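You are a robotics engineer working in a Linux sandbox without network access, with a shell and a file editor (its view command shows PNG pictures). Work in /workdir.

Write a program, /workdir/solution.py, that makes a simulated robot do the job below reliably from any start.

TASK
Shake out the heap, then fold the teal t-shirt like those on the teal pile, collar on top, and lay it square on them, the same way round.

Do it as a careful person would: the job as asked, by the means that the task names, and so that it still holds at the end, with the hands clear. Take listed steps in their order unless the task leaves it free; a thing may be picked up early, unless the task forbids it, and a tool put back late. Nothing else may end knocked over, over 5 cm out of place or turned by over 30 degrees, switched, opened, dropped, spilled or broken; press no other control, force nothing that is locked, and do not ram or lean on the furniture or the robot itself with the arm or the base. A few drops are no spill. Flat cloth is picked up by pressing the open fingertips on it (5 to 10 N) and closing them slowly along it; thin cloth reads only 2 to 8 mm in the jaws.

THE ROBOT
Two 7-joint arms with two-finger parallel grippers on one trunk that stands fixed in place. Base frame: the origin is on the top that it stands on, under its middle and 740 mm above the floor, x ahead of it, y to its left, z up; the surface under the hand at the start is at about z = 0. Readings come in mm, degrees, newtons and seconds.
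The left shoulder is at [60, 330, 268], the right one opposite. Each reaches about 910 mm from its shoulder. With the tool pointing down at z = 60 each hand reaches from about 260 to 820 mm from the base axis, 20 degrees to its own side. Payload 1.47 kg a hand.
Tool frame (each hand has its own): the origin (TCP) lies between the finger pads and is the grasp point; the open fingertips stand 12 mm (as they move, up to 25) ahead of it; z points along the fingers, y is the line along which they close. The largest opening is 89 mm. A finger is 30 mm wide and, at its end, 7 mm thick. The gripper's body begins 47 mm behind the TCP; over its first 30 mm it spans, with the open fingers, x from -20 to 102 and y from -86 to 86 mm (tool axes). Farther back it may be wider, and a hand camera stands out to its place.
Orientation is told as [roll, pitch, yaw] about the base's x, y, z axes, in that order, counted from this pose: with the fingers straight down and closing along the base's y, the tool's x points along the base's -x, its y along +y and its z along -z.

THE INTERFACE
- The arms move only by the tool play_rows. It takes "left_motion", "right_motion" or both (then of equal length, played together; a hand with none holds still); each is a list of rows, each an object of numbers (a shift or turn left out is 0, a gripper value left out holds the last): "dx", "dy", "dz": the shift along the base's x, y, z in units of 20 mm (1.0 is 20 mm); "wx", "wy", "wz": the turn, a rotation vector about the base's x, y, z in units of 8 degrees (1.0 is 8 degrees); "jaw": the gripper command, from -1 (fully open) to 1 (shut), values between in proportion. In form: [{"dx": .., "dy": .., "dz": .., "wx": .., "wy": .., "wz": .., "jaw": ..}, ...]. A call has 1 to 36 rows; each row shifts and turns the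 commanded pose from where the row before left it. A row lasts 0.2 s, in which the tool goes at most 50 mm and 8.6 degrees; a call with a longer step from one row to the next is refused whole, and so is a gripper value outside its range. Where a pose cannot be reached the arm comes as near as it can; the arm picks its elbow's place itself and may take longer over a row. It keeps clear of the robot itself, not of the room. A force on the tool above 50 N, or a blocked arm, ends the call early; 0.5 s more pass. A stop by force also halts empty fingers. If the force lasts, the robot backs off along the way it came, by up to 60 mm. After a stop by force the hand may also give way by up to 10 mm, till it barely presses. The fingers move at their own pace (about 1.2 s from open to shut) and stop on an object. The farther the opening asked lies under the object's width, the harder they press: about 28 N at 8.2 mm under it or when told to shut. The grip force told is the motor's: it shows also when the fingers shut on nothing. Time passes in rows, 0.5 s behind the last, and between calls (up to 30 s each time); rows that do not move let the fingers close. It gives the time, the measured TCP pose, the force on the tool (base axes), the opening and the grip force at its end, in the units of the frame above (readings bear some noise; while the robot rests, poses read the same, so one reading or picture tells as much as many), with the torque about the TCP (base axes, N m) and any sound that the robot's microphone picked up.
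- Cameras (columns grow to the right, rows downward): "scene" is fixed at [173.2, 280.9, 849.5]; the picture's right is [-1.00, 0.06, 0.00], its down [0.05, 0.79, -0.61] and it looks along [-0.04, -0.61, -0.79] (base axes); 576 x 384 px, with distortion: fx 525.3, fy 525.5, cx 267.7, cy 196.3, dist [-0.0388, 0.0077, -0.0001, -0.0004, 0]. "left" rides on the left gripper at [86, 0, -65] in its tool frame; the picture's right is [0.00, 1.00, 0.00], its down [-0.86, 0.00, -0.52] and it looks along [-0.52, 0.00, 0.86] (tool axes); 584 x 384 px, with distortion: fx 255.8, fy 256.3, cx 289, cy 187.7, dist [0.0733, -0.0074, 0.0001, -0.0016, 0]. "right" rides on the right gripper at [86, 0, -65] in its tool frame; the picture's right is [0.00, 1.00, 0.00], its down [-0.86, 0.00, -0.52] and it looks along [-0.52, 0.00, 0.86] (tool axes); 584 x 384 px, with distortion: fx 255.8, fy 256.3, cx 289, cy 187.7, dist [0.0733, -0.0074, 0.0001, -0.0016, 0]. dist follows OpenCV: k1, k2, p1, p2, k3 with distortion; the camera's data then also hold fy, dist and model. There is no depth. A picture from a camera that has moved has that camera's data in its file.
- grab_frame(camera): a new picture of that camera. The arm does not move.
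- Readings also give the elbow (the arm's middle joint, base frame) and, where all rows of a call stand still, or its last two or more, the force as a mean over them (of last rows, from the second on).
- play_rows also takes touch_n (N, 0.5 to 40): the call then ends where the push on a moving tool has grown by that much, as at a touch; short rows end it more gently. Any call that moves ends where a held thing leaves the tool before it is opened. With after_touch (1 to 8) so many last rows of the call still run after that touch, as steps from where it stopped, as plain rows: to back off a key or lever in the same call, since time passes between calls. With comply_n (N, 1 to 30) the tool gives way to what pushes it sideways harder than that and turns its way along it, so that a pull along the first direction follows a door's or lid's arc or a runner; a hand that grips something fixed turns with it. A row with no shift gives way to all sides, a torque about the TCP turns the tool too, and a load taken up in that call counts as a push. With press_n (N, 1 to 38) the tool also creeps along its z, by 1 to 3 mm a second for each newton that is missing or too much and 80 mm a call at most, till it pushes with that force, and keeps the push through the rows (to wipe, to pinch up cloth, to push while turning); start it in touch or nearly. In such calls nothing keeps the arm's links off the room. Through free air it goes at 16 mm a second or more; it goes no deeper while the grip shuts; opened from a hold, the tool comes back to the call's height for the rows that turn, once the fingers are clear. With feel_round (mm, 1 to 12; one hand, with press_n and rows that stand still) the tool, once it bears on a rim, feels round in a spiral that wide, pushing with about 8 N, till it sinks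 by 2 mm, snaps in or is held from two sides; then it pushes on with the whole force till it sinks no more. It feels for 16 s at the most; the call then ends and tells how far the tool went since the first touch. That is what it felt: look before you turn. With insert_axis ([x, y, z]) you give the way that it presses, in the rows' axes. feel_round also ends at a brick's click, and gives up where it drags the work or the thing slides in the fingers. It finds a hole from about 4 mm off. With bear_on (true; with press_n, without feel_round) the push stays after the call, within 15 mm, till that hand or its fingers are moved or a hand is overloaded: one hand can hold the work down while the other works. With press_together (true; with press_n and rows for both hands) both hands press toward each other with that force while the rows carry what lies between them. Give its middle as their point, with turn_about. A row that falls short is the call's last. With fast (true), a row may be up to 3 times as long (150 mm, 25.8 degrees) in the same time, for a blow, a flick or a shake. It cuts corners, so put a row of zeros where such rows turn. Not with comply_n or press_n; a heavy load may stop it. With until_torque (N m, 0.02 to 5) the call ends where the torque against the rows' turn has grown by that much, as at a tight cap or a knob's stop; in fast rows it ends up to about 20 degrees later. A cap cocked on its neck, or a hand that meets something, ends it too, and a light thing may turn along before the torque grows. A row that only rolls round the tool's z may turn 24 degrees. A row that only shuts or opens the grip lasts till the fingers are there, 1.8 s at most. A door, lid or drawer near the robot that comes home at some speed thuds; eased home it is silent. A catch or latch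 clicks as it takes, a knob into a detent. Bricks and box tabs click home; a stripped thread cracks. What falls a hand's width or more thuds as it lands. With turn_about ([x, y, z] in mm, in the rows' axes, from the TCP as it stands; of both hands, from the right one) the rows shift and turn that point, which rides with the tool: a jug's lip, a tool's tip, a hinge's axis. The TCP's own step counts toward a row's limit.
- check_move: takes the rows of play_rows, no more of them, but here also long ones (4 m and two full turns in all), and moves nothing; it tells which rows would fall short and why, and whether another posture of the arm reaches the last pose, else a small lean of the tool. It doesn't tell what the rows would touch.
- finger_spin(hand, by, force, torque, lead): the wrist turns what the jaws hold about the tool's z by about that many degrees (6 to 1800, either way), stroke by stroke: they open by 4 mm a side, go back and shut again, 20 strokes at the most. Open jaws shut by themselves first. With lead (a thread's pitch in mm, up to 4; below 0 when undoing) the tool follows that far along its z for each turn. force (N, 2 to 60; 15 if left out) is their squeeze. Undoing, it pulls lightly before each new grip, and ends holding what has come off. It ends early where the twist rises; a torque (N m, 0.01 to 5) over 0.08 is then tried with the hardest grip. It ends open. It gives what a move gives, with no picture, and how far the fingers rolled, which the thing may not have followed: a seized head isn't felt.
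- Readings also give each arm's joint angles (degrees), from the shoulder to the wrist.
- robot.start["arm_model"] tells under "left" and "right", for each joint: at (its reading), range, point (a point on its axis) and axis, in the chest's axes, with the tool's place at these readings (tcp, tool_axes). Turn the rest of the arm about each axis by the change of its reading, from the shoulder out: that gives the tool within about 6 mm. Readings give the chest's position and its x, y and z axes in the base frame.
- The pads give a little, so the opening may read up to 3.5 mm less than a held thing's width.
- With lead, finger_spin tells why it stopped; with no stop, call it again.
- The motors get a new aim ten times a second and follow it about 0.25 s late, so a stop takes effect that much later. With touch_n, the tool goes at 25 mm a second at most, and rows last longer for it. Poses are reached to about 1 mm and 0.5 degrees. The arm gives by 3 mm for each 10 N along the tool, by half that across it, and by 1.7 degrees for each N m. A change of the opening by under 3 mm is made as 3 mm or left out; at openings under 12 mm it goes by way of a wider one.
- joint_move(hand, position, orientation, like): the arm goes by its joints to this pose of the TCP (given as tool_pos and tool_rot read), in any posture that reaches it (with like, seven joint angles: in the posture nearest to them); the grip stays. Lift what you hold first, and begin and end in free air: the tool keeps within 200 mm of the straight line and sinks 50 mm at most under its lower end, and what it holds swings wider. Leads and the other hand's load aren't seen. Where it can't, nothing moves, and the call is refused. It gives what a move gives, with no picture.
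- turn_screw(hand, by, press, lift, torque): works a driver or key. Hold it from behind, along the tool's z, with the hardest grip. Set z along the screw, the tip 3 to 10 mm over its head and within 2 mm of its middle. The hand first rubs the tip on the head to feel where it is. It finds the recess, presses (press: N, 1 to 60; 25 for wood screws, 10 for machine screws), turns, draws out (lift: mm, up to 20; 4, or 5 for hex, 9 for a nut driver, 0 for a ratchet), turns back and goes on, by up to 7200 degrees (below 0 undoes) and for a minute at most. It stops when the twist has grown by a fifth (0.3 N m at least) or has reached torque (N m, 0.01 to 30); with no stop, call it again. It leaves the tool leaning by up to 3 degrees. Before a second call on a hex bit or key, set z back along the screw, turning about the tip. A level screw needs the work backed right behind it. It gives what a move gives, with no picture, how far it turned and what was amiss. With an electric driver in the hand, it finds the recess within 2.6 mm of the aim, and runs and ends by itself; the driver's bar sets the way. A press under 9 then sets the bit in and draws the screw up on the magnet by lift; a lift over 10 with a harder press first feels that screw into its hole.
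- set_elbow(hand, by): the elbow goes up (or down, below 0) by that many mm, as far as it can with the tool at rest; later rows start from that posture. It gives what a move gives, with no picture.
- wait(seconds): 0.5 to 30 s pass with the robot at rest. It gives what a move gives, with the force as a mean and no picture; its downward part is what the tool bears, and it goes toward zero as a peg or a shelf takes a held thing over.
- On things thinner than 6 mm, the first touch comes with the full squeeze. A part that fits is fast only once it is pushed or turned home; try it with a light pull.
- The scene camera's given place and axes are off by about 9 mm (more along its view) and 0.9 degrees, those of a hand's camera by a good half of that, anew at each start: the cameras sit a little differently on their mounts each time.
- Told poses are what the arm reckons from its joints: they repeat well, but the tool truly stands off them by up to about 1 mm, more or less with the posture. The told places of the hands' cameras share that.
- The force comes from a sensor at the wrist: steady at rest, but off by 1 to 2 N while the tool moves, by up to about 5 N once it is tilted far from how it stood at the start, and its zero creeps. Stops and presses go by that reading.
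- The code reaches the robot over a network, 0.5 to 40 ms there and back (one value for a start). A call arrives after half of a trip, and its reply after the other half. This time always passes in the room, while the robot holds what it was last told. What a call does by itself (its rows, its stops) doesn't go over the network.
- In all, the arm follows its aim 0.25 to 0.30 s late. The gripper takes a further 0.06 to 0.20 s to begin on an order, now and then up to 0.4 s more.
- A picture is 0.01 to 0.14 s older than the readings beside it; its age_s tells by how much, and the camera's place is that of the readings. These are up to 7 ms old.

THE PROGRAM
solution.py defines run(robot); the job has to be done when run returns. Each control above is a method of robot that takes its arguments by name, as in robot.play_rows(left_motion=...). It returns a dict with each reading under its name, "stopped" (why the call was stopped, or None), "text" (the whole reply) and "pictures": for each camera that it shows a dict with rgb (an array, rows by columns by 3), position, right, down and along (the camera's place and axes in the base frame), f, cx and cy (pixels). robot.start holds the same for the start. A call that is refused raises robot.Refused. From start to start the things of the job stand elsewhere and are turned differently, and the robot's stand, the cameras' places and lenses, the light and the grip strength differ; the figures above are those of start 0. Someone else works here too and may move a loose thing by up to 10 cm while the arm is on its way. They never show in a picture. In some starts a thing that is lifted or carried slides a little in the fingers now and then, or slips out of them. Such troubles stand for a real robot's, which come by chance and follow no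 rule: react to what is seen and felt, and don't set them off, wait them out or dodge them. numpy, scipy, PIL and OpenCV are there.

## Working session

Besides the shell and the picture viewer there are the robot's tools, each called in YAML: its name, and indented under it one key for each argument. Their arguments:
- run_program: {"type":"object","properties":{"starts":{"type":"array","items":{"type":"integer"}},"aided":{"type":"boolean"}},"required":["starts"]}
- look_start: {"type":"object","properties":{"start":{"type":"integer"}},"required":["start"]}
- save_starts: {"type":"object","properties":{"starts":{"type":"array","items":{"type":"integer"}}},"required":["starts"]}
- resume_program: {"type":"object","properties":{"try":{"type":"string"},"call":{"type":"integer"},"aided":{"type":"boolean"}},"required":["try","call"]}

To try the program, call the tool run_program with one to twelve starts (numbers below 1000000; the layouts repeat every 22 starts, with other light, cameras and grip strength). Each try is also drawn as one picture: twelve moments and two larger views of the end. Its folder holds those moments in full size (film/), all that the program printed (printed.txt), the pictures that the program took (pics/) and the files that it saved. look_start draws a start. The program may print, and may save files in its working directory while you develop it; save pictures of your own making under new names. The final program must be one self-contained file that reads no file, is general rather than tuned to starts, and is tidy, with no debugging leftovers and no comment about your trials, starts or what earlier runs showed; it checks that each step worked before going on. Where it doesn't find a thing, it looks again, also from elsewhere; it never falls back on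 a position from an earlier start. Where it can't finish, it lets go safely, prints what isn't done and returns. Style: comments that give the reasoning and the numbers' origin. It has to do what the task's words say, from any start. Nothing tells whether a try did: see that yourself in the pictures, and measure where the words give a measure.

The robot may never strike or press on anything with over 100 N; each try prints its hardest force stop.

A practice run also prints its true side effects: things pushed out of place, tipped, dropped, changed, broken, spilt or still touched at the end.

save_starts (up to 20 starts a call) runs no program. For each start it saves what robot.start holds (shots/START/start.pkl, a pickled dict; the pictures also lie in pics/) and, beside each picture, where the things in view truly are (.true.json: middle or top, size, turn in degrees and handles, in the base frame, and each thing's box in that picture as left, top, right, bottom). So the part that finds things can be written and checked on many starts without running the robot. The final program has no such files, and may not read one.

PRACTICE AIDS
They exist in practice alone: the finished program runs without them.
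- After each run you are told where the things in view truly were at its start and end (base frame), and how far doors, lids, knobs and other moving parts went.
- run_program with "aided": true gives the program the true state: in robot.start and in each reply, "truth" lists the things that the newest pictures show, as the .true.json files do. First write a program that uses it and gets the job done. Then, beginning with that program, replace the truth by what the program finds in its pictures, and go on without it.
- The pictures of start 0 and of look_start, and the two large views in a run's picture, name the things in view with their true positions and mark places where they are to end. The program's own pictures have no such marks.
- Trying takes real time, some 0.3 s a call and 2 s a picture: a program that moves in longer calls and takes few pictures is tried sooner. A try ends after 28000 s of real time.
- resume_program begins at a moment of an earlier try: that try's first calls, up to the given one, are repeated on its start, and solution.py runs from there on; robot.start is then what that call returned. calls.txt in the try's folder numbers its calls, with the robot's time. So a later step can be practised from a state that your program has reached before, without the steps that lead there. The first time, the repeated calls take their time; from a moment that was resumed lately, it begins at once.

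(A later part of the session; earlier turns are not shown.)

```bash
cd /workdir; cat dev/b_view.py; cat dev/c_shape.py
```

```text
from a_base import *

CELL = 2.0
MAP_X, MAP_Y = np.meshgrid(np.arange(-160, 700, CELL), np.arange(-800, 640, CELL), indexing="ij")


class View:
    """A picture with its camera, whose place and axes are put right by the mount's measured error."""

    def __init__(self, picture, mount=np.zeros(6)):
        self.rgb = np.asarray(picture["rgb"])
        told = np.array([picture["right"], picture["down"], picture["along"]], float)
        self.at = np.array(picture["position"], float) + mount[3:] @ told
        self.axes = turned(mount[:3]).T @ told
        self.lens = np.array([[picture["f"], 0, picture["cx"]], [0, picture.get("fy", picture["f"]), picture["cy"]], [0, 0, 1.0]])
        self.dist = np.array(picture.get("dist", np.zeros(5)), float)
        self.smooth = cv2.GaussianBlur(self.rgb.astype(np.float32), (0, 0), 0.7)

    def pixel(self, points):
        c = (np.asarray(points, float) - self.at) @ self.axes.T
        depth = np.maximum(c[..., 2], 1e-3)
        x, y = c[..., 0] / depth, c[..., 1] / depth
        k1, k2, p1, p2, k3 = self.dist
        r2 = np.minimum(x * x + y * y, 3.0)
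        grow = 1 + r2 * (k1 + r2 * (k2 + r2 * k3))
        u = x * grow + 2 * p1 * x * y + p2 * (r2 + 2 * x * x)
        v = y * grow + p1 * (r2 + 2 * y * y) + 2 * p2 * x * y
        return np.stack([u * self.lens[0, 0] + self.lens[0, 2], v * self.lens[1, 1] + self.lens[1, 2]], -1)

    def rays(self, pixels):
        """The pixels' directions in the camera's axes."""
        flat = cv2.undistortPoints(np.asarray(pixels, float).reshape(-1, 1, 2), self.lens, self.dist).reshape(-1, 2)
        return np.c_[flat, np.ones(len(flat))]

    def plan(self, z):
        """The picture as a map of the level z; black where it shows nothing."""
        uv = self.pixel(np.dstack([MAP_X, MAP_Y, np.full(MAP_X.shape, z)])).astype(np.float32)
        return cv2.remap(self.smooth, uv[..., 0], uv[..., 1], cv2.INTER_LINEAR)


def teal(plan):
    red, green = plan[..., 0], plan[..., 1]
    return (green - red) / (green + red + 20) > 0.2


def orange(plan):
    red, green = plan[..., 0], plan[..., 1]
    return (red - green) / (green + red + 20) > 0.15


def yellow(plan):
    green, blue = plan[..., 1], plan[..., 2]
    return ((green - blue) / (green + blue + 20) > 0.2) & ~orange(plan) & ~teal(plan)


def shirts(plan):
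    """Teal cloth with its print, which in places comes within a few mm of a fold."""
    cloth = teal(plan)
    print_ = yellow(plan) & ndi.binary_dilation(cloth, iterations=12)
    near_print = ndi.binary_dilation(ndi.binary_opening(print_), iterations=42)
    bridged = cv2.morphologyEx(cloth.astype(np.uint8), cv2.MORPH_CLOSE, cv2.getStructuringElement(cv2.MORPH_ELLIPSE, (31, 31)))
    return cloth | print_ | (near_print & (bridged > 0))


def cells(xy):
    return (np.asarray(xy, float) - [MAP_X[0, 0], MAP_Y[0, 0]]) / CELL


def places(mask):
    return np.c_[MAP_X[mask], MAP_Y[mask]]


def disc(centre, radius):
    return np.hypot(MAP_X - centre[0], MAP_Y - centre[1]) < radius


def patches(mask, least):
    """The mask's connected parts of at least so many square mm, the largest first, with their holes filled."""
    labels, n = ndi.label(ndi.binary_opening(mask))
    sizes = np.bincount(labels.ravel())[1:] * CELL ** 2
    return [ndi.binary_fill_holes(labels == i + 1) for i in np.argsort(-sizes) if sizes[i] >= least]


def outline(mask):
    rings = cv2.findContours(mask.astype(np.uint8), cv2.RETR_EXTERNAL, cv2.CHAIN_APPROX_NONE)[0]
    return max(rings, key=len)[:, 0, ::-1] * CELL + [MAP_X[0, 0], MAP_Y[0, 0]]


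def drawn(polygon, shape=MAP_X.shape):
    """A polygon, given in cells, as a mask."""
    canvas = np.zeros(shape, np.uint8)
    return cv2.fillPoly(canvas, [np.round(polygon[:, ::-1] * 16).astype(np.int32)], 1, shift=4) > 0


def read(field, xy):
    return ndi.map_coordinates(field.astype(np.float32, copy=False), cells(np.atleast_2d(xy)).T, order=1, mode="nearest", output=float)


def inside_by(mask):
    """Distance from a mask's edge in mm, above 0 within it."""
    mask = mask.astype(np.uint8)
    inner, outer = (cv2.distanceTransform(m, cv2.DIST_L2, 5) for m in (mask, 1 - mask))
    return cv2.GaussianBlur(CELL * (inner - outer - (mask - np.float32(0.5))), (0, 0), 1)


def mount_error(pictures):
    """How a hand's camera is turned and shifted on its mount, and the points that its pictures share."""
    views = [View(p) for p in pictures]
    sift, marks = cv2.SIFT_create(contrastThreshold=0.02, enable_precise_upscale=True), []
    for view in views:
        grey = cv2.normalize(cv2.cvtColor(view.rgb, cv2.COLOR_RGB2GRAY), None, 0, 255, cv2.NORM_MINMAX)
        keys, looks = sift.detectAndCompute(grey, None)
        pixels = np.array([k.pt for k in keys])
        marks.append((pixels, view.rays(pixels), np.sqrt(looks / looks.sum(1, keepdims=True))))
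    pairs = [(i, j, *marks[i][1][m.queryIdx], *marks[j][1][m.trainIdx])
             for i, j in itertools.combinations(range(len(views)), 2)
             for m, second in cv2.BFMatcher().knnMatch(marks[i][2], marks[j][2], k=2)
             if m.distance < 0.75 * second.distance and norm(marks[i][0][m.queryIdx] - marks[j][0][m.trainIdx]) > 6]
    pairs = np.array(pairs).reshape(-1, 8)
    first, second = pairs[:, :2].astype(int).T
    eyes, axes = np.array([v.at for v in views]), np.array([v.axes for v in views])

    def meeting(mount):
        eye = eyes + mount[3:] @ axes
        a, b = (np.einsum("ni,nij->nj", rays @ turned(mount[:3]).T, axes[k])
                for rays, k in ((pairs[:, 2:5], first), (pairs[:, 5:], second)))
        normal, base = np.cross(a, b), eye[second] - eye[first]
        size = norm(normal) + 1e-9
        distance = (np.cross(base, b) * normal).sum(1) / size ** 2
        return (base * normal).sum(1) / size, eye[first] + distance[:, None] * a, distance, size

    mount = np.zeros(6)
    miss, _, distance, _ = meeting(mount)
    sound = (np.abs(miss) < 40) & (distance > 150) & (distance < 1000)
    for scale in (8, 2, 0.7):
        mount = least_squares(lambda m: np.r_[meeting(m)[0][sound], 2 * m[:3], 0.3 * m[3:]], mount, loss="cauchy", f_scale=scale).x
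    miss, points, _, size = meeting(mount)
    return mount, points[sound & (np.abs(miss) < 1.5) & (size > 0.2)]
from b_view import *

# The flat shirt in its own axes: u across from the middle, v down from the neck's two points.
NECK, SHOULDER, CUFF_TOP, CUFF_LOW, ARMPIT, HEM = np.array([[57, 0], [150, 46], [264, 113], [214, 211], [173, 198], [173, 468.0]])
LENGTH = HEM[1]
MIDDLE = np.array([0.0, 215.0])


def both_sides(half):
    half = np.array(half)
    return np.vstack([[0, 14], half, half[::-1] * [-1, 1]])


def along(polygon, step=8.0):
    """Evenly spaced points on a polygon's edge."""
    ring = np.vstack([polygon, polygon[:1]])
    run = np.r_[0, np.cumsum(norm(np.diff(ring, axis=0)))]
    marks = np.arange(0, run[-1], step)
    return np.c_[np.interp(marks, run, ring[:, 0]), np.interp(marks, run, ring[:, 1])]


SHIRT = both_sides([NECK, SHOULDER, CUFF_TOP, CUFF_LOW, ARMPIT, HEM])
BODY = both_sides([NECK, SHOULDER, ARMPIT, HEM])
EDGE = along(SHIRT, 6)


Spot = collections.namedtuple("Spot", "xy outward down sure")


class Sight:
    """What a picture from above shows of the shirt."""

    def __init__(self, mask, known, print_):
        self.mask, self.known, self.print_, self.printed = mask, known, print_, len(print_) * CELL ** 2
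        self.field = inside_by(mask)
        self.sure = inside_by(known)

    def drawn_in(self, xy, depth):
        """The nearest place that lies so deep within the outline."""
        deep = places(self.field >= depth)
        return xy if read(self.field, xy)[0] >= depth or not len(deep) else deep[norm(deep - xy).argmin()]

    def peak(self, guess, direction):
        """The point near a guess where the outline peaks in a direction, or None."""
        ring = outline(self.mask)
        near = ring[norm(ring - guess) < 45]
        if not len(near):
            return None
        tip = near[(near @ direction).argmax()]
        flanks = ring[np.abs(norm(ring - tip) - 26) < 4]
        return tip if ((tip - flanks) @ direction).min() > 3 and read(self.sure, tip)[0] > 10 else None

    def corners(self):
        """The outline's corners: tip, outward direction and sharpness (0 at a straight edge, 1 at a right angle)."""
        ring, cloth = outline(self.mask), places(self.mask)
        filled = 0
        for radius in (11, 22):
            round_ = cv2.getStructuringElement(cv2.MORPH_ELLIPSE, (2 * radius + 1,) * 2).astype(np.float32)
            filled = filled + read(cv2.filter2D(self.mask.astype(np.float32), -1, round_ / round_.sum()), ring) / 2
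        sharp = 4 * (0.53 - filled)
        peaks = (sharp == ndi.maximum_filter1d(sharp, 25, mode="wrap")) & (sharp > 0.2) & (read(self.sure, ring) > 10)
        return [(tip, unit(tip - cloth[norm(cloth - tip) < 40].mean(0)), s) for tip, s in zip(ring[peaks], sharp[peaks])]


class Lie:
    """How the shirt lies: flat but for one straight fold."""

    def __init__(self, turn, offset, x, y, facing):
        self.numbers = np.array([turn, offset, x, y, facing], float)
        self.turn, self.offset, self.origin, self.frame = rotation(turn), offset, np.array([x, y]), rotation(facing)
        self.match = 0.0

    def beyond(self, uv):
        """Shirt points in the fold's axes: how far from it (below 0 on the flap), how far along it."""
        return (np.atleast_2d(uv) - MIDDLE) @ self.turn.T + [self.offset, 0]

    def place(self, uv):
        q = self.beyond(uv)
        return np.c_[np.abs(q[:, 0]), q[:, 1]] @ self.frame.T + self.origin

    def direction(self, uv, step):
        """On the table, the direction of a step from a shirt point."""
        return unit(self.place(uv + unit(step))[0] - self.place(uv)[0])

    def covered(self, uv):
        """How deep each point lies within the part on the fold's other side."""
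        twins = (self.beyond(uv) * [-1, 1] - [self.offset, 0]) @ self.turn + MIDDLE
        return np.array([cv2.pointPolygonTest(SHIRT.astype(np.float32), (u, v), True) for u, v in twins.tolist()])

    def crease(self):
        """The fold's two ends as shirt points, the left one first."""
        q = self.beyond(EDGE)
        on = np.abs(q[:, 0]) < max(q[:, 0].min(), 0) + 14
        return EDGE[on][[q[on, 1].argmax(), q[on, 1].argmin()]]

    def mask(self):
        q = self.beyond(SHIRT)
        far = (MAP_X - self.origin[0]) * self.frame[0, 0] + (MAP_Y - self.origin[1]) * self.frame[1, 0] > 0
        return far & (drawn(cells(q @ self.frame.T + self.origin)) | drawn(cells(q * [-1, 1] @ self.frame.T + self.origin)))

    def refined(self, sight):
        lie = self
        for scale in (12, 5):
            bare = EDGE[(lie.covered(EDGE) < 0) & (read(sight.sure, lie.place(EDGE)) > 6)]
            crease = np.c_[np.zeros(30), np.linspace(*lie.beyond(lie.crease())[:, 1], 30)]
            crease = crease[read(sight.sure, crease @ lie.frame.T + lie.origin) > 6]
            start = lie.numbers

            def miss(numbers):
                trial = Lie(*numbers)
                points = np.vstack([trial.place(bare), crease @ trial.frame.T + trial.origin])
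                return np.r_[read(sight.field, points), [0.2, 0.1, 0.1, 0.1, 1.0] * (numbers - start)]

            lie = Lie(*least_squares(miss, start, loss="cauchy", f_scale=scale, x_scale=[1, 4, 4, 4, 1], max_nfev=30).x)
        model = lie.mask()
        lie.match = (model & sight.mask & sight.known).sum() / max(1, ((model | sight.mask) & sight.known).sum())
        return lie

    def spot(self, sight, uv):
        """Where a shirt point lies and whether the outline near it bears that out; None if it doesn't lie free."""
        centre, near = self.place(uv)[0], EDGE[norm(EDGE - uv) < 110]
        points = self.place(near)
        points = points[(self.covered(near) < 0) & (read(sight.sure, points) > 4)] - centre
        if self.covered(uv)[0] > -22 or read(sight.sure, centre)[0] < 15 or len(points) < 0.3 * len(near):
            return None

        def miss(move):
            return read(sight.field, points @ rotation(move[2]).T + centre + move[:2])

        move = np.zeros(3)
        for scale in (10, 3):
            move = least_squares(lambda m: np.r_[miss(m), [0.1, 0.1, 0.25] * m], move, loss="cauchy", f_scale=scale).x
        agree = np.sum(np.abs(miss(move)) < 6) / max(len(points), 0.6 * len(near))
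        sure = agree > 0.65 and norm(move[:2]) < 50 and abs(move[2]) < 25
        xy = sight.drawn_in(centre + sure * move[:2], 17)
        note("spot", np.array(uv), xy, move, agree)
        across, down = (rotation(sure * move[2]) @ self.direction(uv, step) for step in ([np.sign(uv[0]), 0], [0, 1]))
        return Spot(xy, across, down, sure) if norm(xy - centre) < 70 else None


def fold_through(left, right):
    """The turn and offset of the lie whose fold runs through the shirt points that the two hands held."""
    turn = 90 - heading(left - right)
    offset = ((MIDDLE - left) @ rotation(turn).T)[0]
    return (turn, offset) if offset >= 0 else (-turn, -offset)


class Matcher:
    STEP, DEEP, WIDE = 8.0, 68, 84

    def __init__(self):
        lies, excess, due = [], [], []
        for turn in range(0, 360, 5):
            for offset in range(0, 290, 10):
                lie = Lie(turn, offset, 0, 0, 0)
                ends = lie.beyond(lie.crease())
                if np.ptp(ends[:, 1]) > 180 and ends[:, 0].min() < 14:
                    mid = ends[:, 1].mean()
                    whole, body = (self.raster(lie.beyond(p) - [0, mid]) for p in (SHIRT, BODY))
                    lies.append((turn, offset, mid, np.ptp(ends[:, 1])))
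                    due.append(0.5 * (whole + body))
                    excess.append(1 - whole - due[-1])
        self.lies, self.excess, self.due = np.array(lies), np.array(excess, np.float32), np.array(due, np.float32)

    def raster(self, q):
        fine = drawn(q / (self.STEP / 2) + [2 * self.DEEP - 0.5, self.WIDE - 0.5], (4 * self.DEEP, 2 * self.WIDE))
        fine = fine[2 * self.DEEP:] | fine[:2 * self.DEEP][::-1]
        return fine.reshape(self.DEEP, 2, self.WIDE, 2).mean((1, 3), dtype=np.float32).ravel()

    def fit(self, sight, left, right, expected=None):
        """The lie that best explains a sight, with its fold near the line between these two points."""
        origin, facing = (left + right) / 2, heading(left - right) - 90
        b, a = np.meshgrid(np.arange(-7, self.DEEP + 7) + 0.5, np.arange(-8, self.WIDE + 8) - self.WIDE / 2 + 0.5, indexing="ij")
        grid = self.STEP * np.c_[b.ravel(), a.ravel()] @ rotation(facing).T + origin
        seen, known = (read(ndi.uniform_filter(m.astype(np.float32), 4), grid).reshape(b.shape).astype(np.float32)
                       for m in (sight.mask & sight.known, sight.known))
        shifts = np.array(list(itertools.product(range(15), range(17))))
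        seen_at, known_at = (np.array([m[i:i + self.DEEP, j:j + self.WIDE].ravel() for i, j in shifts]) for m in (seen, known))
        shifts = self.STEP * (shifts - [7, 8])
        cost = self.excess @ seen_at.T + self.due @ known_at.T + (seen.sum() - seen_at.sum(1))
        cost += (norm(shifts) / 10) ** 2 + ((self.lies[:, 3:] - norm(left - right) - 45) / 15) ** 2
        if expected:
            cost += (wrap(self.lies[:, :1] - expected[0]) / 2) ** 2 + ((self.lies[:, 1:2] - expected[1]) / 6) ** 2
        found = []
        for _ in range(1 if expected else 3):
            k, s = np.unravel_index(cost.argmin(), cost.shape)
            turn, offset, mid, _ = self.lies[k]
            found.append(Lie(turn, offset, *(origin + rotation(facing) @ (shifts[s] - [0, mid])), facing).refined(sight))
            cost[np.abs(wrap(self.lies[:, 0] - turn)) <= 20] = np.inf
        return max(found, key=lambda lie: lie.match)


class Block:
    """A folded shirt's rectangle: its middle, the heading toward its collar, and its length and width."""

    def __init__(self, middle, toward_collar, size):
        self.middle, self.heading, self.size = np.array(middle, float), toward_collar, np.array(size, float)
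        self.frame = rotation(toward_collar)

    def point(self, ahead, aside):
        return self.middle + self.frame @ [ahead, aside]

    def local(self, xy):
        return (xy - self.middle) @ self.frame

    def outside(self, xy):
        """How far points lie outside the rectangle, below 0 within it."""
        return (np.abs(self.local(xy)) - self.size / 2).max(-1)

    def corners(self, margin=0.0):
        return np.array([[1, 1], [1, -1], [-1, -1], [-1, 1]]) * (self.size / 2 + margin) @ self.frame.T + self.middle

    def mask(self, margin):
        return drawn(cells(self.corners(margin)))

    def moved(self, shift, turn=0.0):
        return Block(self.middle + shift, self.heading + turn, self.size)

    def __repr__(self):
        return f"<{np.round(self.middle)} {self.heading:.1f} {np.round(self.size)}>"


class Folded(Block):
    """The rectangle that a picture shows, how well the cloth fills it, and where the print lies on it."""

    def __init__(self, mask, print_, about):
        cloth, ring = places(mask), outline(mask)
        angles = about + np.arange(-45, 45, 0.5)
        boxes = [np.percentile(cloth[::5] @ rotation(a), [1.5, 98.5], axis=0) for a in angles]
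        best = np.argmin([(high - low).prod() for low, high in boxes])
        low, high = np.percentile(cloth @ rotation(angles[best]), [1.5, 98.5], axis=0)
        super().__init__(rotation(angles[best]) @ (low + high) / 2, angles[best], (high - low) / 0.97)
        self.filled = len(cloth) * CELL ** 2 / self.size.prod()
        self.sticks_out = self.outside(ring).max()
        self.gear = self.local(print_.mean(0)) if len(print_) > 400 else None

    def __repr__(self):
        return Block.__repr__(self) + f" fill {self.filled:.2f} out {self.sticks_out:.0f} gear {self.gear}"


def stacked(mask, shirt, pile):
    """Where the folded shirt and the pile under it lie, from the outline that they share.

    The shirt's guess is good to a few mm and degrees, the pile's much less so.
    """
    ring = outline(mask)[::6]

    def blocks(n):
        return shirt.moved(n[:2], n[2]), pile.moved(n[3:5], n[5])

    def miss(n):
        shared = np.min([block.outside(ring) for block in blocks(n)], axis=0)
        return np.r_[np.sign(shared) * np.sqrt(np.log1p((shared / 5) ** 2)), n / [2, 2, 2.5, 12, 12, 5]]

    beside = 2 * (places(mask).mean(0) - shirt.middle) + shirt.middle - pile.middle
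    fits = [least_squares(miss, [0, 0, 0, *shift, turn]) for shift in ([0, 0], beside) for turn in (-12, 0, 12)]
    return blocks(min(fits, key=lambda fit: fit.cost).x)


class Tow:
    """The way of a folded shirt that is drawn by one point of its edge, like a trailer."""
    AXLE = 45.0

    def __init__(self, shirt, goal, hitch, leads=None):
        self.hitch, self.half = hitch, shirt.size / 2
        last = shirt.heading + wrap(goal.heading - shirt.heading)
        start, end = shirt.middle - self.AXLE * way(shirt.heading + hitch), goal.middle - self.AXLE * way(last + hitch)
        t = np.linspace(0, 1, 41)[:, None]
        if leads:
            out, home = (lead * norm(end - start) * way(a + hitch) for lead, a in zip(leads, (shirt.heading, last)))
            axle = (1 - t) ** 3 * start + 3 * t * (1 - t) * ((1 - t) * (start + out) + t * (end - home)) + t ** 3 * end
            turn = np.unwrap(heading(np.gradient(axle, axis=0, edge_order=2).T), period=360)
            self.headings = shirt.heading + turn - turn[0]
        else:
            axle, self.headings = start + t * (end - start), np.linspace(shirt.heading, last, len(t))
        ahead = way(self.headings + hitch).T
        self.middles = axle + self.AXLE * ahead
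        self.grips = self.middles + ahead / np.abs(way(hitch) / (self.half - 20)).max()
        self.run = np.r_[0, np.cumsum(norm(np.diff(self.grips, axis=0)))]
        forward = (end - start) @ ahead[len(t) // 2]
        self.skid = 0 if leads else np.sqrt(max(0, norm(end - start) ** 2 - max(forward, 0) ** 2))

    def cost(self, column, far, wall):
        cos, sin = way(self.headings)
        x, y = (column - self.middles).T
        off_column = norm(np.maximum(np.abs(np.c_[x * cos + y * sin, y * cos - x * sin]) - self.half, 0))
        deep, wide = np.abs(np.c_[cos, sin]) @ self.half, np.abs(np.c_[sin, cos]) @ self.half
        rubs = np.array([2 * (62 - off_column), self.middles[:, 0] + deep - far, wall - self.middles[:, 1] + wide,
                         3 * (wall + 40 - self.grips[:, 1])]).max(1).clip(0)
        turns = np.abs(np.diff(self.headings))
        on_pile = np.clip(1.4 - norm(self.middles - self.middles[-1])[1:] / 200, 0.1, 1)
        steer = np.degrees(np.arctan2(140 * np.radians(turns), norm(np.diff(self.middles, axis=0)))).max()
        askew = abs((self.hitch + 45) % 90 - 45)
        return rubs.sum() + turns @ on_pile + max(0, steer - 30) + 0.02 * askew ** 2 + 10 * self.skid
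```

```bash
cd /workdir; cat dev/dbg.py dev/mock.py dev/t_mock2.py dev/story.py dev/orth.py dev/gaps.py dev/elbow.py dev/show.py dev/slab.py dev/vis.py; ls runs | tail -40; nproc; free -g
```

```text
import time, pickle, os, sys, numpy as np
import a_base
np.set_printoptions(suppress=True,precision=1,linewidth=170,legacy='1.25')
T0=time.time(); N=[0]; TRUTH=[None]; LOG=[None]; JOB=[None]
def note(tag,*a):
    if LOG[0] is None: LOG[0]=open('log.txt','w',buffering=1)
    f=LOG[0]
    if tag in('play','swing'):
        l=a[0].reply
        print(f"[{time.time()-T0:.0f}|{l['clock']}|c{a[0].robot._n-1}] {tag}",*a[1:],file=f)
        for h in('left','right'): print('    ',h[0],a[0].measured(h),'F',l[h+'_contact_force'],'gap',l[h+'_finger_gap'],l[h+'_grip_force'],[round(x) for x in l[h+'_joint angles']],file=f)
        ex=[x for x in l['text'].split('\n') if not x.startswith(('left_','right_','chest','clock','left joints','right joints','stops so far'))]
        if ex and not 'changed by as much' in ex[0]: print('  !! ',ex,file=f)
    elif tag=='job': JOB[0]=a[0]
    elif tag=='scene':
        r=a[0].grab_frame(camera='scene'); note('look',r['pictures']['scene'],r.get('truth'),np.zeros(6))
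    elif tag=='look':
        N[0]+=1; TRUTH[0]=a[1]
        pickle.dump((a[0],a[1],a[2]),open(f'v{N[0]:03d}.pkl','wb'))
        t=[t for t in a[1] or [] if t['name']=='teal t-shirt']
        j=JOB[0]
        print('look',N[0],f'c{j.robot._n-1}' if j else '',*( [np.array(t[0]['own_corners']).astype(int).tolist(),'neck',t[0]['neck'],t[0]['lies_open']] if t else []),file=f)
        if j: pickle.dump({k:v for k,v in j.__dict__.items() if k not in('robot','arms','matcher')}|{'pose':j.arms.pose},open(f's{N[0]:03d}.pkl','wb'))
    elif tag=='lie':
        s,l=a
        if s is None: return
        pickle.dump((np.packbits(s.mask),np.packbits(s.known),s.printed,None if l is None else (l.numbers,l.match)),open(f'l{N[0]:03d}.pkl','wb'))
        print('# lie','area',int(s.mask.sum()*4/1000),'print',s.printed,*([l.numbers,round(l.match,3),l.crease().astype(int).tolist()] if l else []),file=f)
    else: print('#',tag,*[round(float(x),2) if isinstance(x,float) else x for x in a],file=f)
def start_no(): return int(os.getcwd().split('start')[-1].split('_')[0])
a_base.HOOK[0]=note
def restore(robot,run,look):
    """The job as it stood at that look of that run."""
    import e_job
    st=pickle.load(open(f'/workdir/shots/{int(run.split("start")[1])%22}/start.pkl','rb'))
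    robot.start={**st,**robot.wait(seconds=0.5)}
    job=e_job.Job(robot); d=pickle.load(open(f'/workdir/runs/{run}/s{look:03d}.pkl','rb'))
    job.arms.pose=d.pop('pose'); job.__dict__.update(d); note('job',job); N[0]=look-1
    return job
"""A stand-in robot that only follows rows and replays saved pictures: catches crashes before a real try."""
import sys,pickle,os,numpy as np
sys.path.insert(0,'/workdir/dev')
from a_base import *
class Mock:
    class Refused(Exception): pass
    def __init__(s,start,pics):
        s.start=pickle.load(open(f'/workdir/shots/{start}/start.pkl','rb')); s.r={k:v for k,v in s.start.items() if k not in('pictures','arm_model')}; s.r['stopped']=None; s.r['text']=''; s._n=0; s.pics=list(pics)
        s.R={h:Rotation.from_euler('xyz',s.r[h+'_tool_rot'],degrees=True) for h in HANDS}
    def play_rows(s,**k):
        s._n+=1; r=dict(s.r); r['stopped']=None
        ls=[len(k[h+'_motion']) for h in HANDS if h+'_motion' in k]; assert len(set(ls))==1 and 1<=ls[0]<=36,ls
        for h in HANDS:
            rows=k.get(h+'_motion',[])
            if 'touch_n' in k: rows=rows[:4]; r['stopped']='changed by as much'
            for w in rows:
                d=20*np.array([w.get(x,0) for x in('dx','dy','dz')]); t=8*np.array([w.get(x,0) for x in('wx','wy','wz')]); m=3 if k.get('fast') else 1
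                assert norm(d)<=50*m and norm(t)<=8.6*m,(d,t)
                r[h+'_tool_pos']=list(r[h+'_tool_pos']+d); s.R[h]=Rotation.from_rotvec(t,degrees=True)*s.R[h]
                if 'jaw' in w: r[h+'_finger_gap']=max(4.5,(1-w['jaw'])/2*OPEN)
            r[h+'_tool_rot']=list(s.R[h].as_euler('xyz',degrees=True))
        r['clock']=round(r['clock']+.2*ls[0]+.55,1); s.r=r; return r
    def joint_move(s,hand,position,orientation,like):
        s._n+=1; s.r=dict(s.r); s.r[hand+'_tool_pos']=position; s.r[hand+'_tool_rot']=orientation; s.R[hand]=Rotation.from_euler('xyz',orientation,degrees=True); return s.r
    def check_move(s,**k): s._n+=1; return {'text':'every row is in reach'}
    def grab_frame(s,camera):
        s._n+=1; p=pickle.load(open(s.pics.pop(0) if len(s.pics)>1 else s.pics[0],'rb')); return {'pictures':{camera:p[0]},'truth':p[1]}
    def wait(s,seconds): s._n+=1; return s.r
import sys,os,traceback
os.chdir('/tmp/m'); sys.path.insert(0,'/workdir/dev'); sys.path.insert(0,'/workdir')
import dbg,mock,solution
r='/workdir/runs/'
R=mock.Mock(int(sys.argv[1]),[r+a+'.pkl' for a in sys.argv[2:]]); solution.run(R); print(R.r['clock'])
"""story.py run starts  -> one row of overhead views per start, with the fitted lie drawn"""
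import sys,glob,pickle,cv2,numpy as np,re,os
sys.path.insert(0,'/workdir/dev')
import vis
from c_shape import *
args=sys.argv[1:]
def opt(k,d):
    if k in args:
        i=args.index(k); v=args[i+1]; del args[i:i+2]; return v
    return d
s=float(opt('-s',2)); cols=int(opt('-c',5)); first=int(opt('-f',11)); last=int(opt('-l',999)); X=(-20,560); Y=(-350,370)
ims=[];lab=[]
for st in args[1].split(','):
    d=f'/workdir/runs/{args[0]}_start{st}'
    log=open(d+'/log.txt').read()
    for f in sorted(glob.glob(d+'/l0*.pkl')):
        n=int(f[-7:-4])
        if not first<=n<=last: continue
        c,t,m=pickle.load(open(f'{d}/v{n:03d}.pkl','rb')); V=View(c,m); c=dict(c,position=V.at,right=V.axes[0],down=V.axes[1],along=V.axes[2])
        im=vis.ortho(c,5,X,Y,s,False); im=np.clip(255*(im/max(60,np.percentile(im,85)*1.1))**.7,0,255).astype(np.uint8)
        P=lambda p:(int((Y[1]-p[1])/s),int((X[1]-p[0])/s))
        _,_,pr,l=pickle.load(open(f,'rb'))
        if l:
            lie=Lie(*l[0])
            for p in lie.place(EDGE)[::2]: cv2.circle(im,P(p),0,(255,255,255) if l[1]>.8 else (0,0,0),-1)
        for q in t or []:
            if q['name']=='teal t-shirt':
                for k,p in enumerate(q['own_corners']+[q['neck']]): cv2.circle(im,P(p),4,[(0,0,255),(0,0,255),(255,0,255),(255,0,255),(0,255,255)][k],1)
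        seg=re.split(r'\nlook %d '%n,log)[1].split('\nlook ')[0]
        for mm in re.finditer(r'# pinch (.*)',seg):
            for h,v in re.findall(r"'(left|right)': <\[([^\]]*)\]",mm.group(1)):
                cv2.drawMarker(im,P([float(x) for x in v.split()]),(0,255,0) if h=='left' else (255,128,0),cv2.MARKER_TILTED_CROSS,10,2)
        act=' '.join(re.findall(r'# hold (\w+)',seg)+['T']*seg.count('# trouble'))
        ims.append(im); lab.append(f'{st}:{n} '+(f'{l[1]:.2f} ' if l else '')+act)
    while len(ims)%cols: ims.append(np.zeros_like(ims[0])); lab.append('')
vis.sheet(ims,cols,'/workdir/pics/a.png',labels=lab)
import sys,glob,pickle,cv2,numpy as np
sys.path.insert(0,'/workdir/dev')
import vis
# usage: orth.py run:start:v ... [-s scale] 
args=sys.argv[1:]; s=1.0; cols=3; X=(0,620); Y=(-330,330); z=3
def opt(k):
    if k in args:
        i=args.index(k); v=args[i+1]; del args[i:i+2]; return v
s=float(opt('-s') or 1); cols=int(opt('-c') or 3); z=float(opt('-z') or 3); grid=not opt('-n')
x=opt('-x'); X=tuple(map(float,x.split(','))) if x else X
y=opt('-y'); Y=tuple(map(float,y.split(','))) if y else Y
ims=[];lab=[]
for a in args:
    r,sts,vs=a.split(':')
    for st in (sts.split(',') if sts!='*' else sorted([d.split('start')[-1] for d in glob.glob(f'/workdir/runs/{r}_start*')],key=lambda t:int(t.split('_')[0]))):
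      for v in vs.split(','):
        fs=sorted(glob.glob(f'/workdir/runs/{r}_start{st}/v*.pkl')); v=int(v)
        try: f=fs[v-1 if v>0 else v]
        except IndexError: continue
        c,t,*m=pickle.load(open(f,'rb'))
        if m:
            from b_view import View
            V=View(c,m[0]); c=dict(c,position=V.at,right=V.axes[0],down=V.axes[1],along=V.axes[2])
        im=vis.ortho(c,z,X,Y,s,grid)
        im=np.clip(255*(im/max(60,np.percentile(im,85)*1.1))**.8,0,255).astype(np.uint8)
        for q in t or []:
            if q['name']=='teal t-shirt':
                for k,p in enumerate(q['own_corners']+[q['neck']]):
                    cv2.circle(im,(int((Y[1]-p[1])/s),int((X[1]-p[0])/s)),4,[(0,0,255),(0,0,255),(255,0,255),(255,0,255),(0,255,255)][k],1)
        ims.append(im); lab.append(f'{r}:{st}:{f[-7:-4]}')
vis.sheet(ims,cols,'/workdir/pics/a.png',labels=lab)
import re,sys,glob
for d in sorted(glob.glob(f'/workdir/runs/{sys.argv[1]}_start*'),key=lambda s:int(s.split('start')[-1])):
    log=open(d+'/log.txt').read(); out=[]
    for seg in re.split(r'\nlook ',log)[1:]:
        n=seg.split()[0]
        m=re.search(r"press_n.*\n.*gap ([\d.]+).*\n.*gap ([\d.]+)",seg)
        if m:
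            l=re.search(r'# lay ([\d.]+)',seg)
            out.append(f"{n}:"+'/'.join(g if float(g)<20 else '-' for g in m.groups())+(f"@{float(l.group(1)):.0f}" if l else ''))
    print(d.split('start')[-1],' '.join(out))
"""lowest y of the right arm's elbow at each logged call"""
import sys,re,glob,pickle; sys.path.insert(0,'/workdir/dev')
from a_base import *
st=pickle.load(open('/workdir/shots/0/start.pkl','rb')); C=Chain(st['arm_model']['right'],np.array(st['chest position']))
for d in sorted(glob.glob(f'/workdir/runs/{sys.argv[1]}_start*')):
    out=[]; call=None
    for l in open(d+'/log.txt'):
        m=re.match(r'\[\d+\|[\d.]+\|c(\d+)',l)
        if m: call=m.group(1)
        m=re.match(r'\s+r (<.*>) F.*\[([-\d, ]+)\]$',l)
        if m:
            q=np.array(eval(m.group(2)),float); p=C.forward(q)[3]
            out.append((round(p[:,1].min()),int(p[:,1].argmin()),call,m.group(1),q.astype(int).tolist()))
    out.sort(); print(d[-7:],out[:2])
import sys,glob,pickle,cv2,numpy as np
sys.path.insert(0,'/workdir/dev'); import vis
# show.py run [first] [cols]: raw pictures, brightened
d=glob.glob(f'/workdir/runs/{sys.argv[1]}*')[0]; first=int(sys.argv[2]) if len(sys.argv)>2 else 0
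ims=[];lab=[]
for f in sorted(glob.glob(d+'/v*.pkl')):
    if int(f[-7:-4])<first: continue
    p=pickle.load(open(f,'rb')); im=p[0]['rgb'][:,:,::-1].astype(float)
    ims.append(np.clip(255*(im/np.percentile(im,92))**.7,0,255).astype(np.uint8)); lab.append(f[-7:-4])
    print(f[-7:-4],[(t['centre'],t['top_z'],t['corners']) for t in p[1] or [] if t['name']=='teal t-shirt'])
vis.sheet(ims,int(sys.argv[3]) if len(sys.argv)>3 else 3,'/workdir/pics/a.png',labels=lab)
import sys,glob,pickle
d=sorted(glob.glob('/workdir/runs/*'))[-1] if len(sys.argv)<2 else '/workdir/runs/'+sys.argv[1]
for f in sorted(glob.glob(d+'/v*.pkl')):
    t=pickle.load(open(f,'rb'))[1] or []
    print(f[-7:-4],[(q['centre'],q.get('yaw_deg',q.get('turn_deg',q.get('yaw')))) for q in t if q['name'].startswith('folded')])
import numpy as np, cv2, json, glob, os
def load(f):
    c=json.load(open(f.replace('.png','.json')))
    c={k:(np.array(v) if isinstance(v,list) else v) for k,v in c.items()}
    c['rgb']=cv2.imread(f)[:,:,::-1].copy(); return c
def project(c,P):
    d=np.asarray(P,float)-c['position']
    z=d@c['along']; x=d@c['right']/z; y=d@c['down']/z
    k1,k2,p1,p2,k3=c['dist']; r2=x*x+y*y; g=1+k1*r2+k2*r2*r2+k3*r2**3
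    u=(x*g+2*p1*x*y+p2*(r2+2*x*x))*c['f']+c['cx']; v=(y*g+p1*(r2+2*y*y)+2*p2*x*y)*c['fy']+c['cy']
    bad=(z<=0)|(r2>3.2)
    return np.stack([np.where(bad,-1e4,u),np.where(bad,-1e4,v)],-1)
def ortho(c,z=0,x=(-200,700),y=(-800,550),s=1.5,grid=True):
    xs=np.arange(x[1],x[0],-s); ys=np.arange(y[1],y[0],-s)
    X,Y=np.meshgrid(xs,ys,indexing='ij')
    uv=project(c,np.stack([X,Y,np.full_like(X,z)],-1)).astype(np.float32)
    im=cv2.remap(c['rgb'][:,:,::-1].copy(),uv[...,0],uv[...,1],cv2.INTER_CUBIC)
    if grid:
        for gx in range(-200,801,100):
            r=int((x[1]-gx)/s)
            if 0<=r<im.shape[0]: im[r,::4]=(0,0,255); cv2.putText(im,str(gx),(0,r),0,.4,(0,0,255))
        for gy in range(-900,701,100):
            r=int((y[1]-gy)/s)
            if 0<=r<im.shape[1]: im[::4,r]=(0,0,255); cv2.putText(im,str(gy),(r,12),0,.4,(0,0,255))
    return im
def sheet(ims,cols,out,w=None,labels=None):
    if w: ims=[cv2.resize(i,(w,int(i.shape[0]*w/i.shape[1])),interpolation=cv2.INTER_AREA if w<i.shape[1] else cv2.INTER_CUBIC) for i in ims]
    H=max(i.shape[0] for i in ims);W=max(i.shape[1] for i in ims)
    rows=(len(ims)+cols-1)//cols
    S=np.zeros((rows*H,cols*W,3),np.uint8)
    for k,i in enumerate(ims):
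        if i.ndim==2: i=cv2.cvtColor(i,cv2.COLOR_GRAY2BGR)
        r,c=divmod(k,cols); S[r*H:r*H+i.shape[0],c*W:c*W+i.shape[1]]=i
        if labels: cv2.putText(S,labels[k],(c*W+3,r*H+16),0,.55,(0,255,255),2)
    cv2.imwrite(out,S)
if __name__=='__main__':
    import sys
    run=glob.glob(f'/workdir/runs/{sys.argv[1]}*')[0]
    lo=int(sys.argv[2]) if len(sys.argv)>2 else 1; hi=int(sys.argv[3]) if len(sys.argv)>3 else 9999
    cols=int(sys.argv[4]) if len(sys.argv)>4 else 3
    fs=[f for f in sorted(glob.glob(run+'/pics/*.png')) if lo<=int(os.path.basename(f).split('_')[0])<=hi]
    sheet([cv2.imread(f) for f in fs],cols,'/workdir/pics/a.png',w=min(584,1600//cols),labels=[os.path.basename(f)[:-4] for f in fs])
    print(len(fs))
010_start9
011_start2
012_start0
012_start16
012_start21
012_start3
012_start7
012_start9
013_start0
013_start10
013_start12
013_start14
013_start16
013_start2
013_start3
013_start5
013_start7
013_start9
014_start14
015_start9
016_start14
017_start14
018_start14
019_start14
020_start14
021_start14
022_start14
023_start14
024_start0
024_start1
024_start10
024_start11
024_start14
024_start2
024_start3
024_start4
024_start5
024_start6
024_start7
024_start9
2
               total        used        free      shared  buff/cache   available
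Mem:               3           0           3           0           0           3
Swap:              0           0           0
```

```bash
cd /workdir; python dev/story.py 024 0,1,4 -s 2.4 -c 6
```

```text
(no output)
```

View /workdir/pics/a.png

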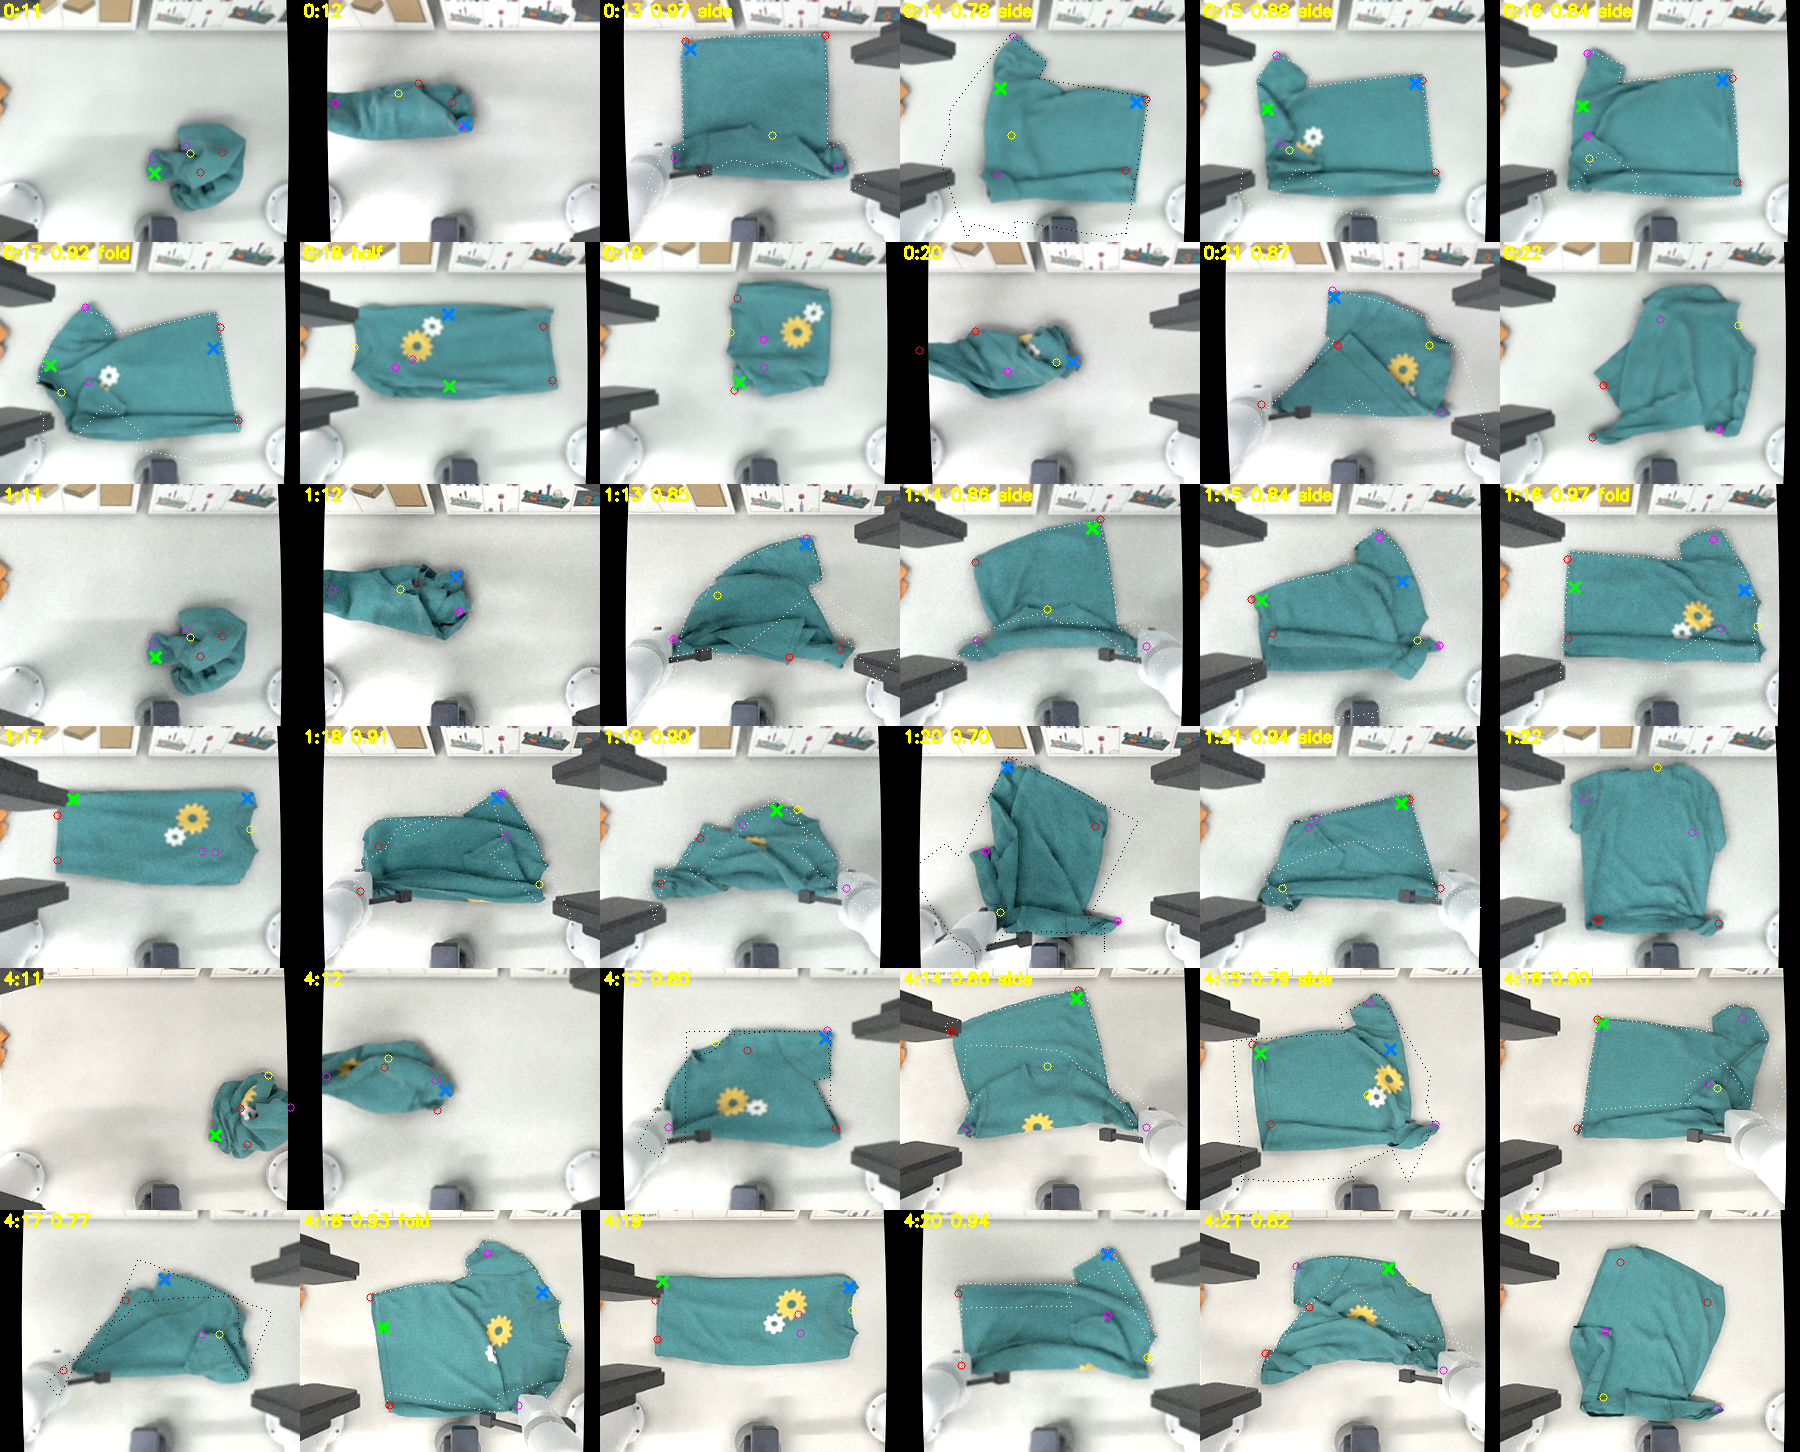

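```bash
cd /workdir; python dev/story.py 024 2,6,10 -s 2.4 -c 6; cp pics/a.png pics/b.png; python dev/story.py 024 7,9,11 -s 2.4 -c 6; cp pics/a.png pics/c.png; python dev/story.py 024 3,5,14 -s 2.4 -c 6
```

```text
(no output)
```

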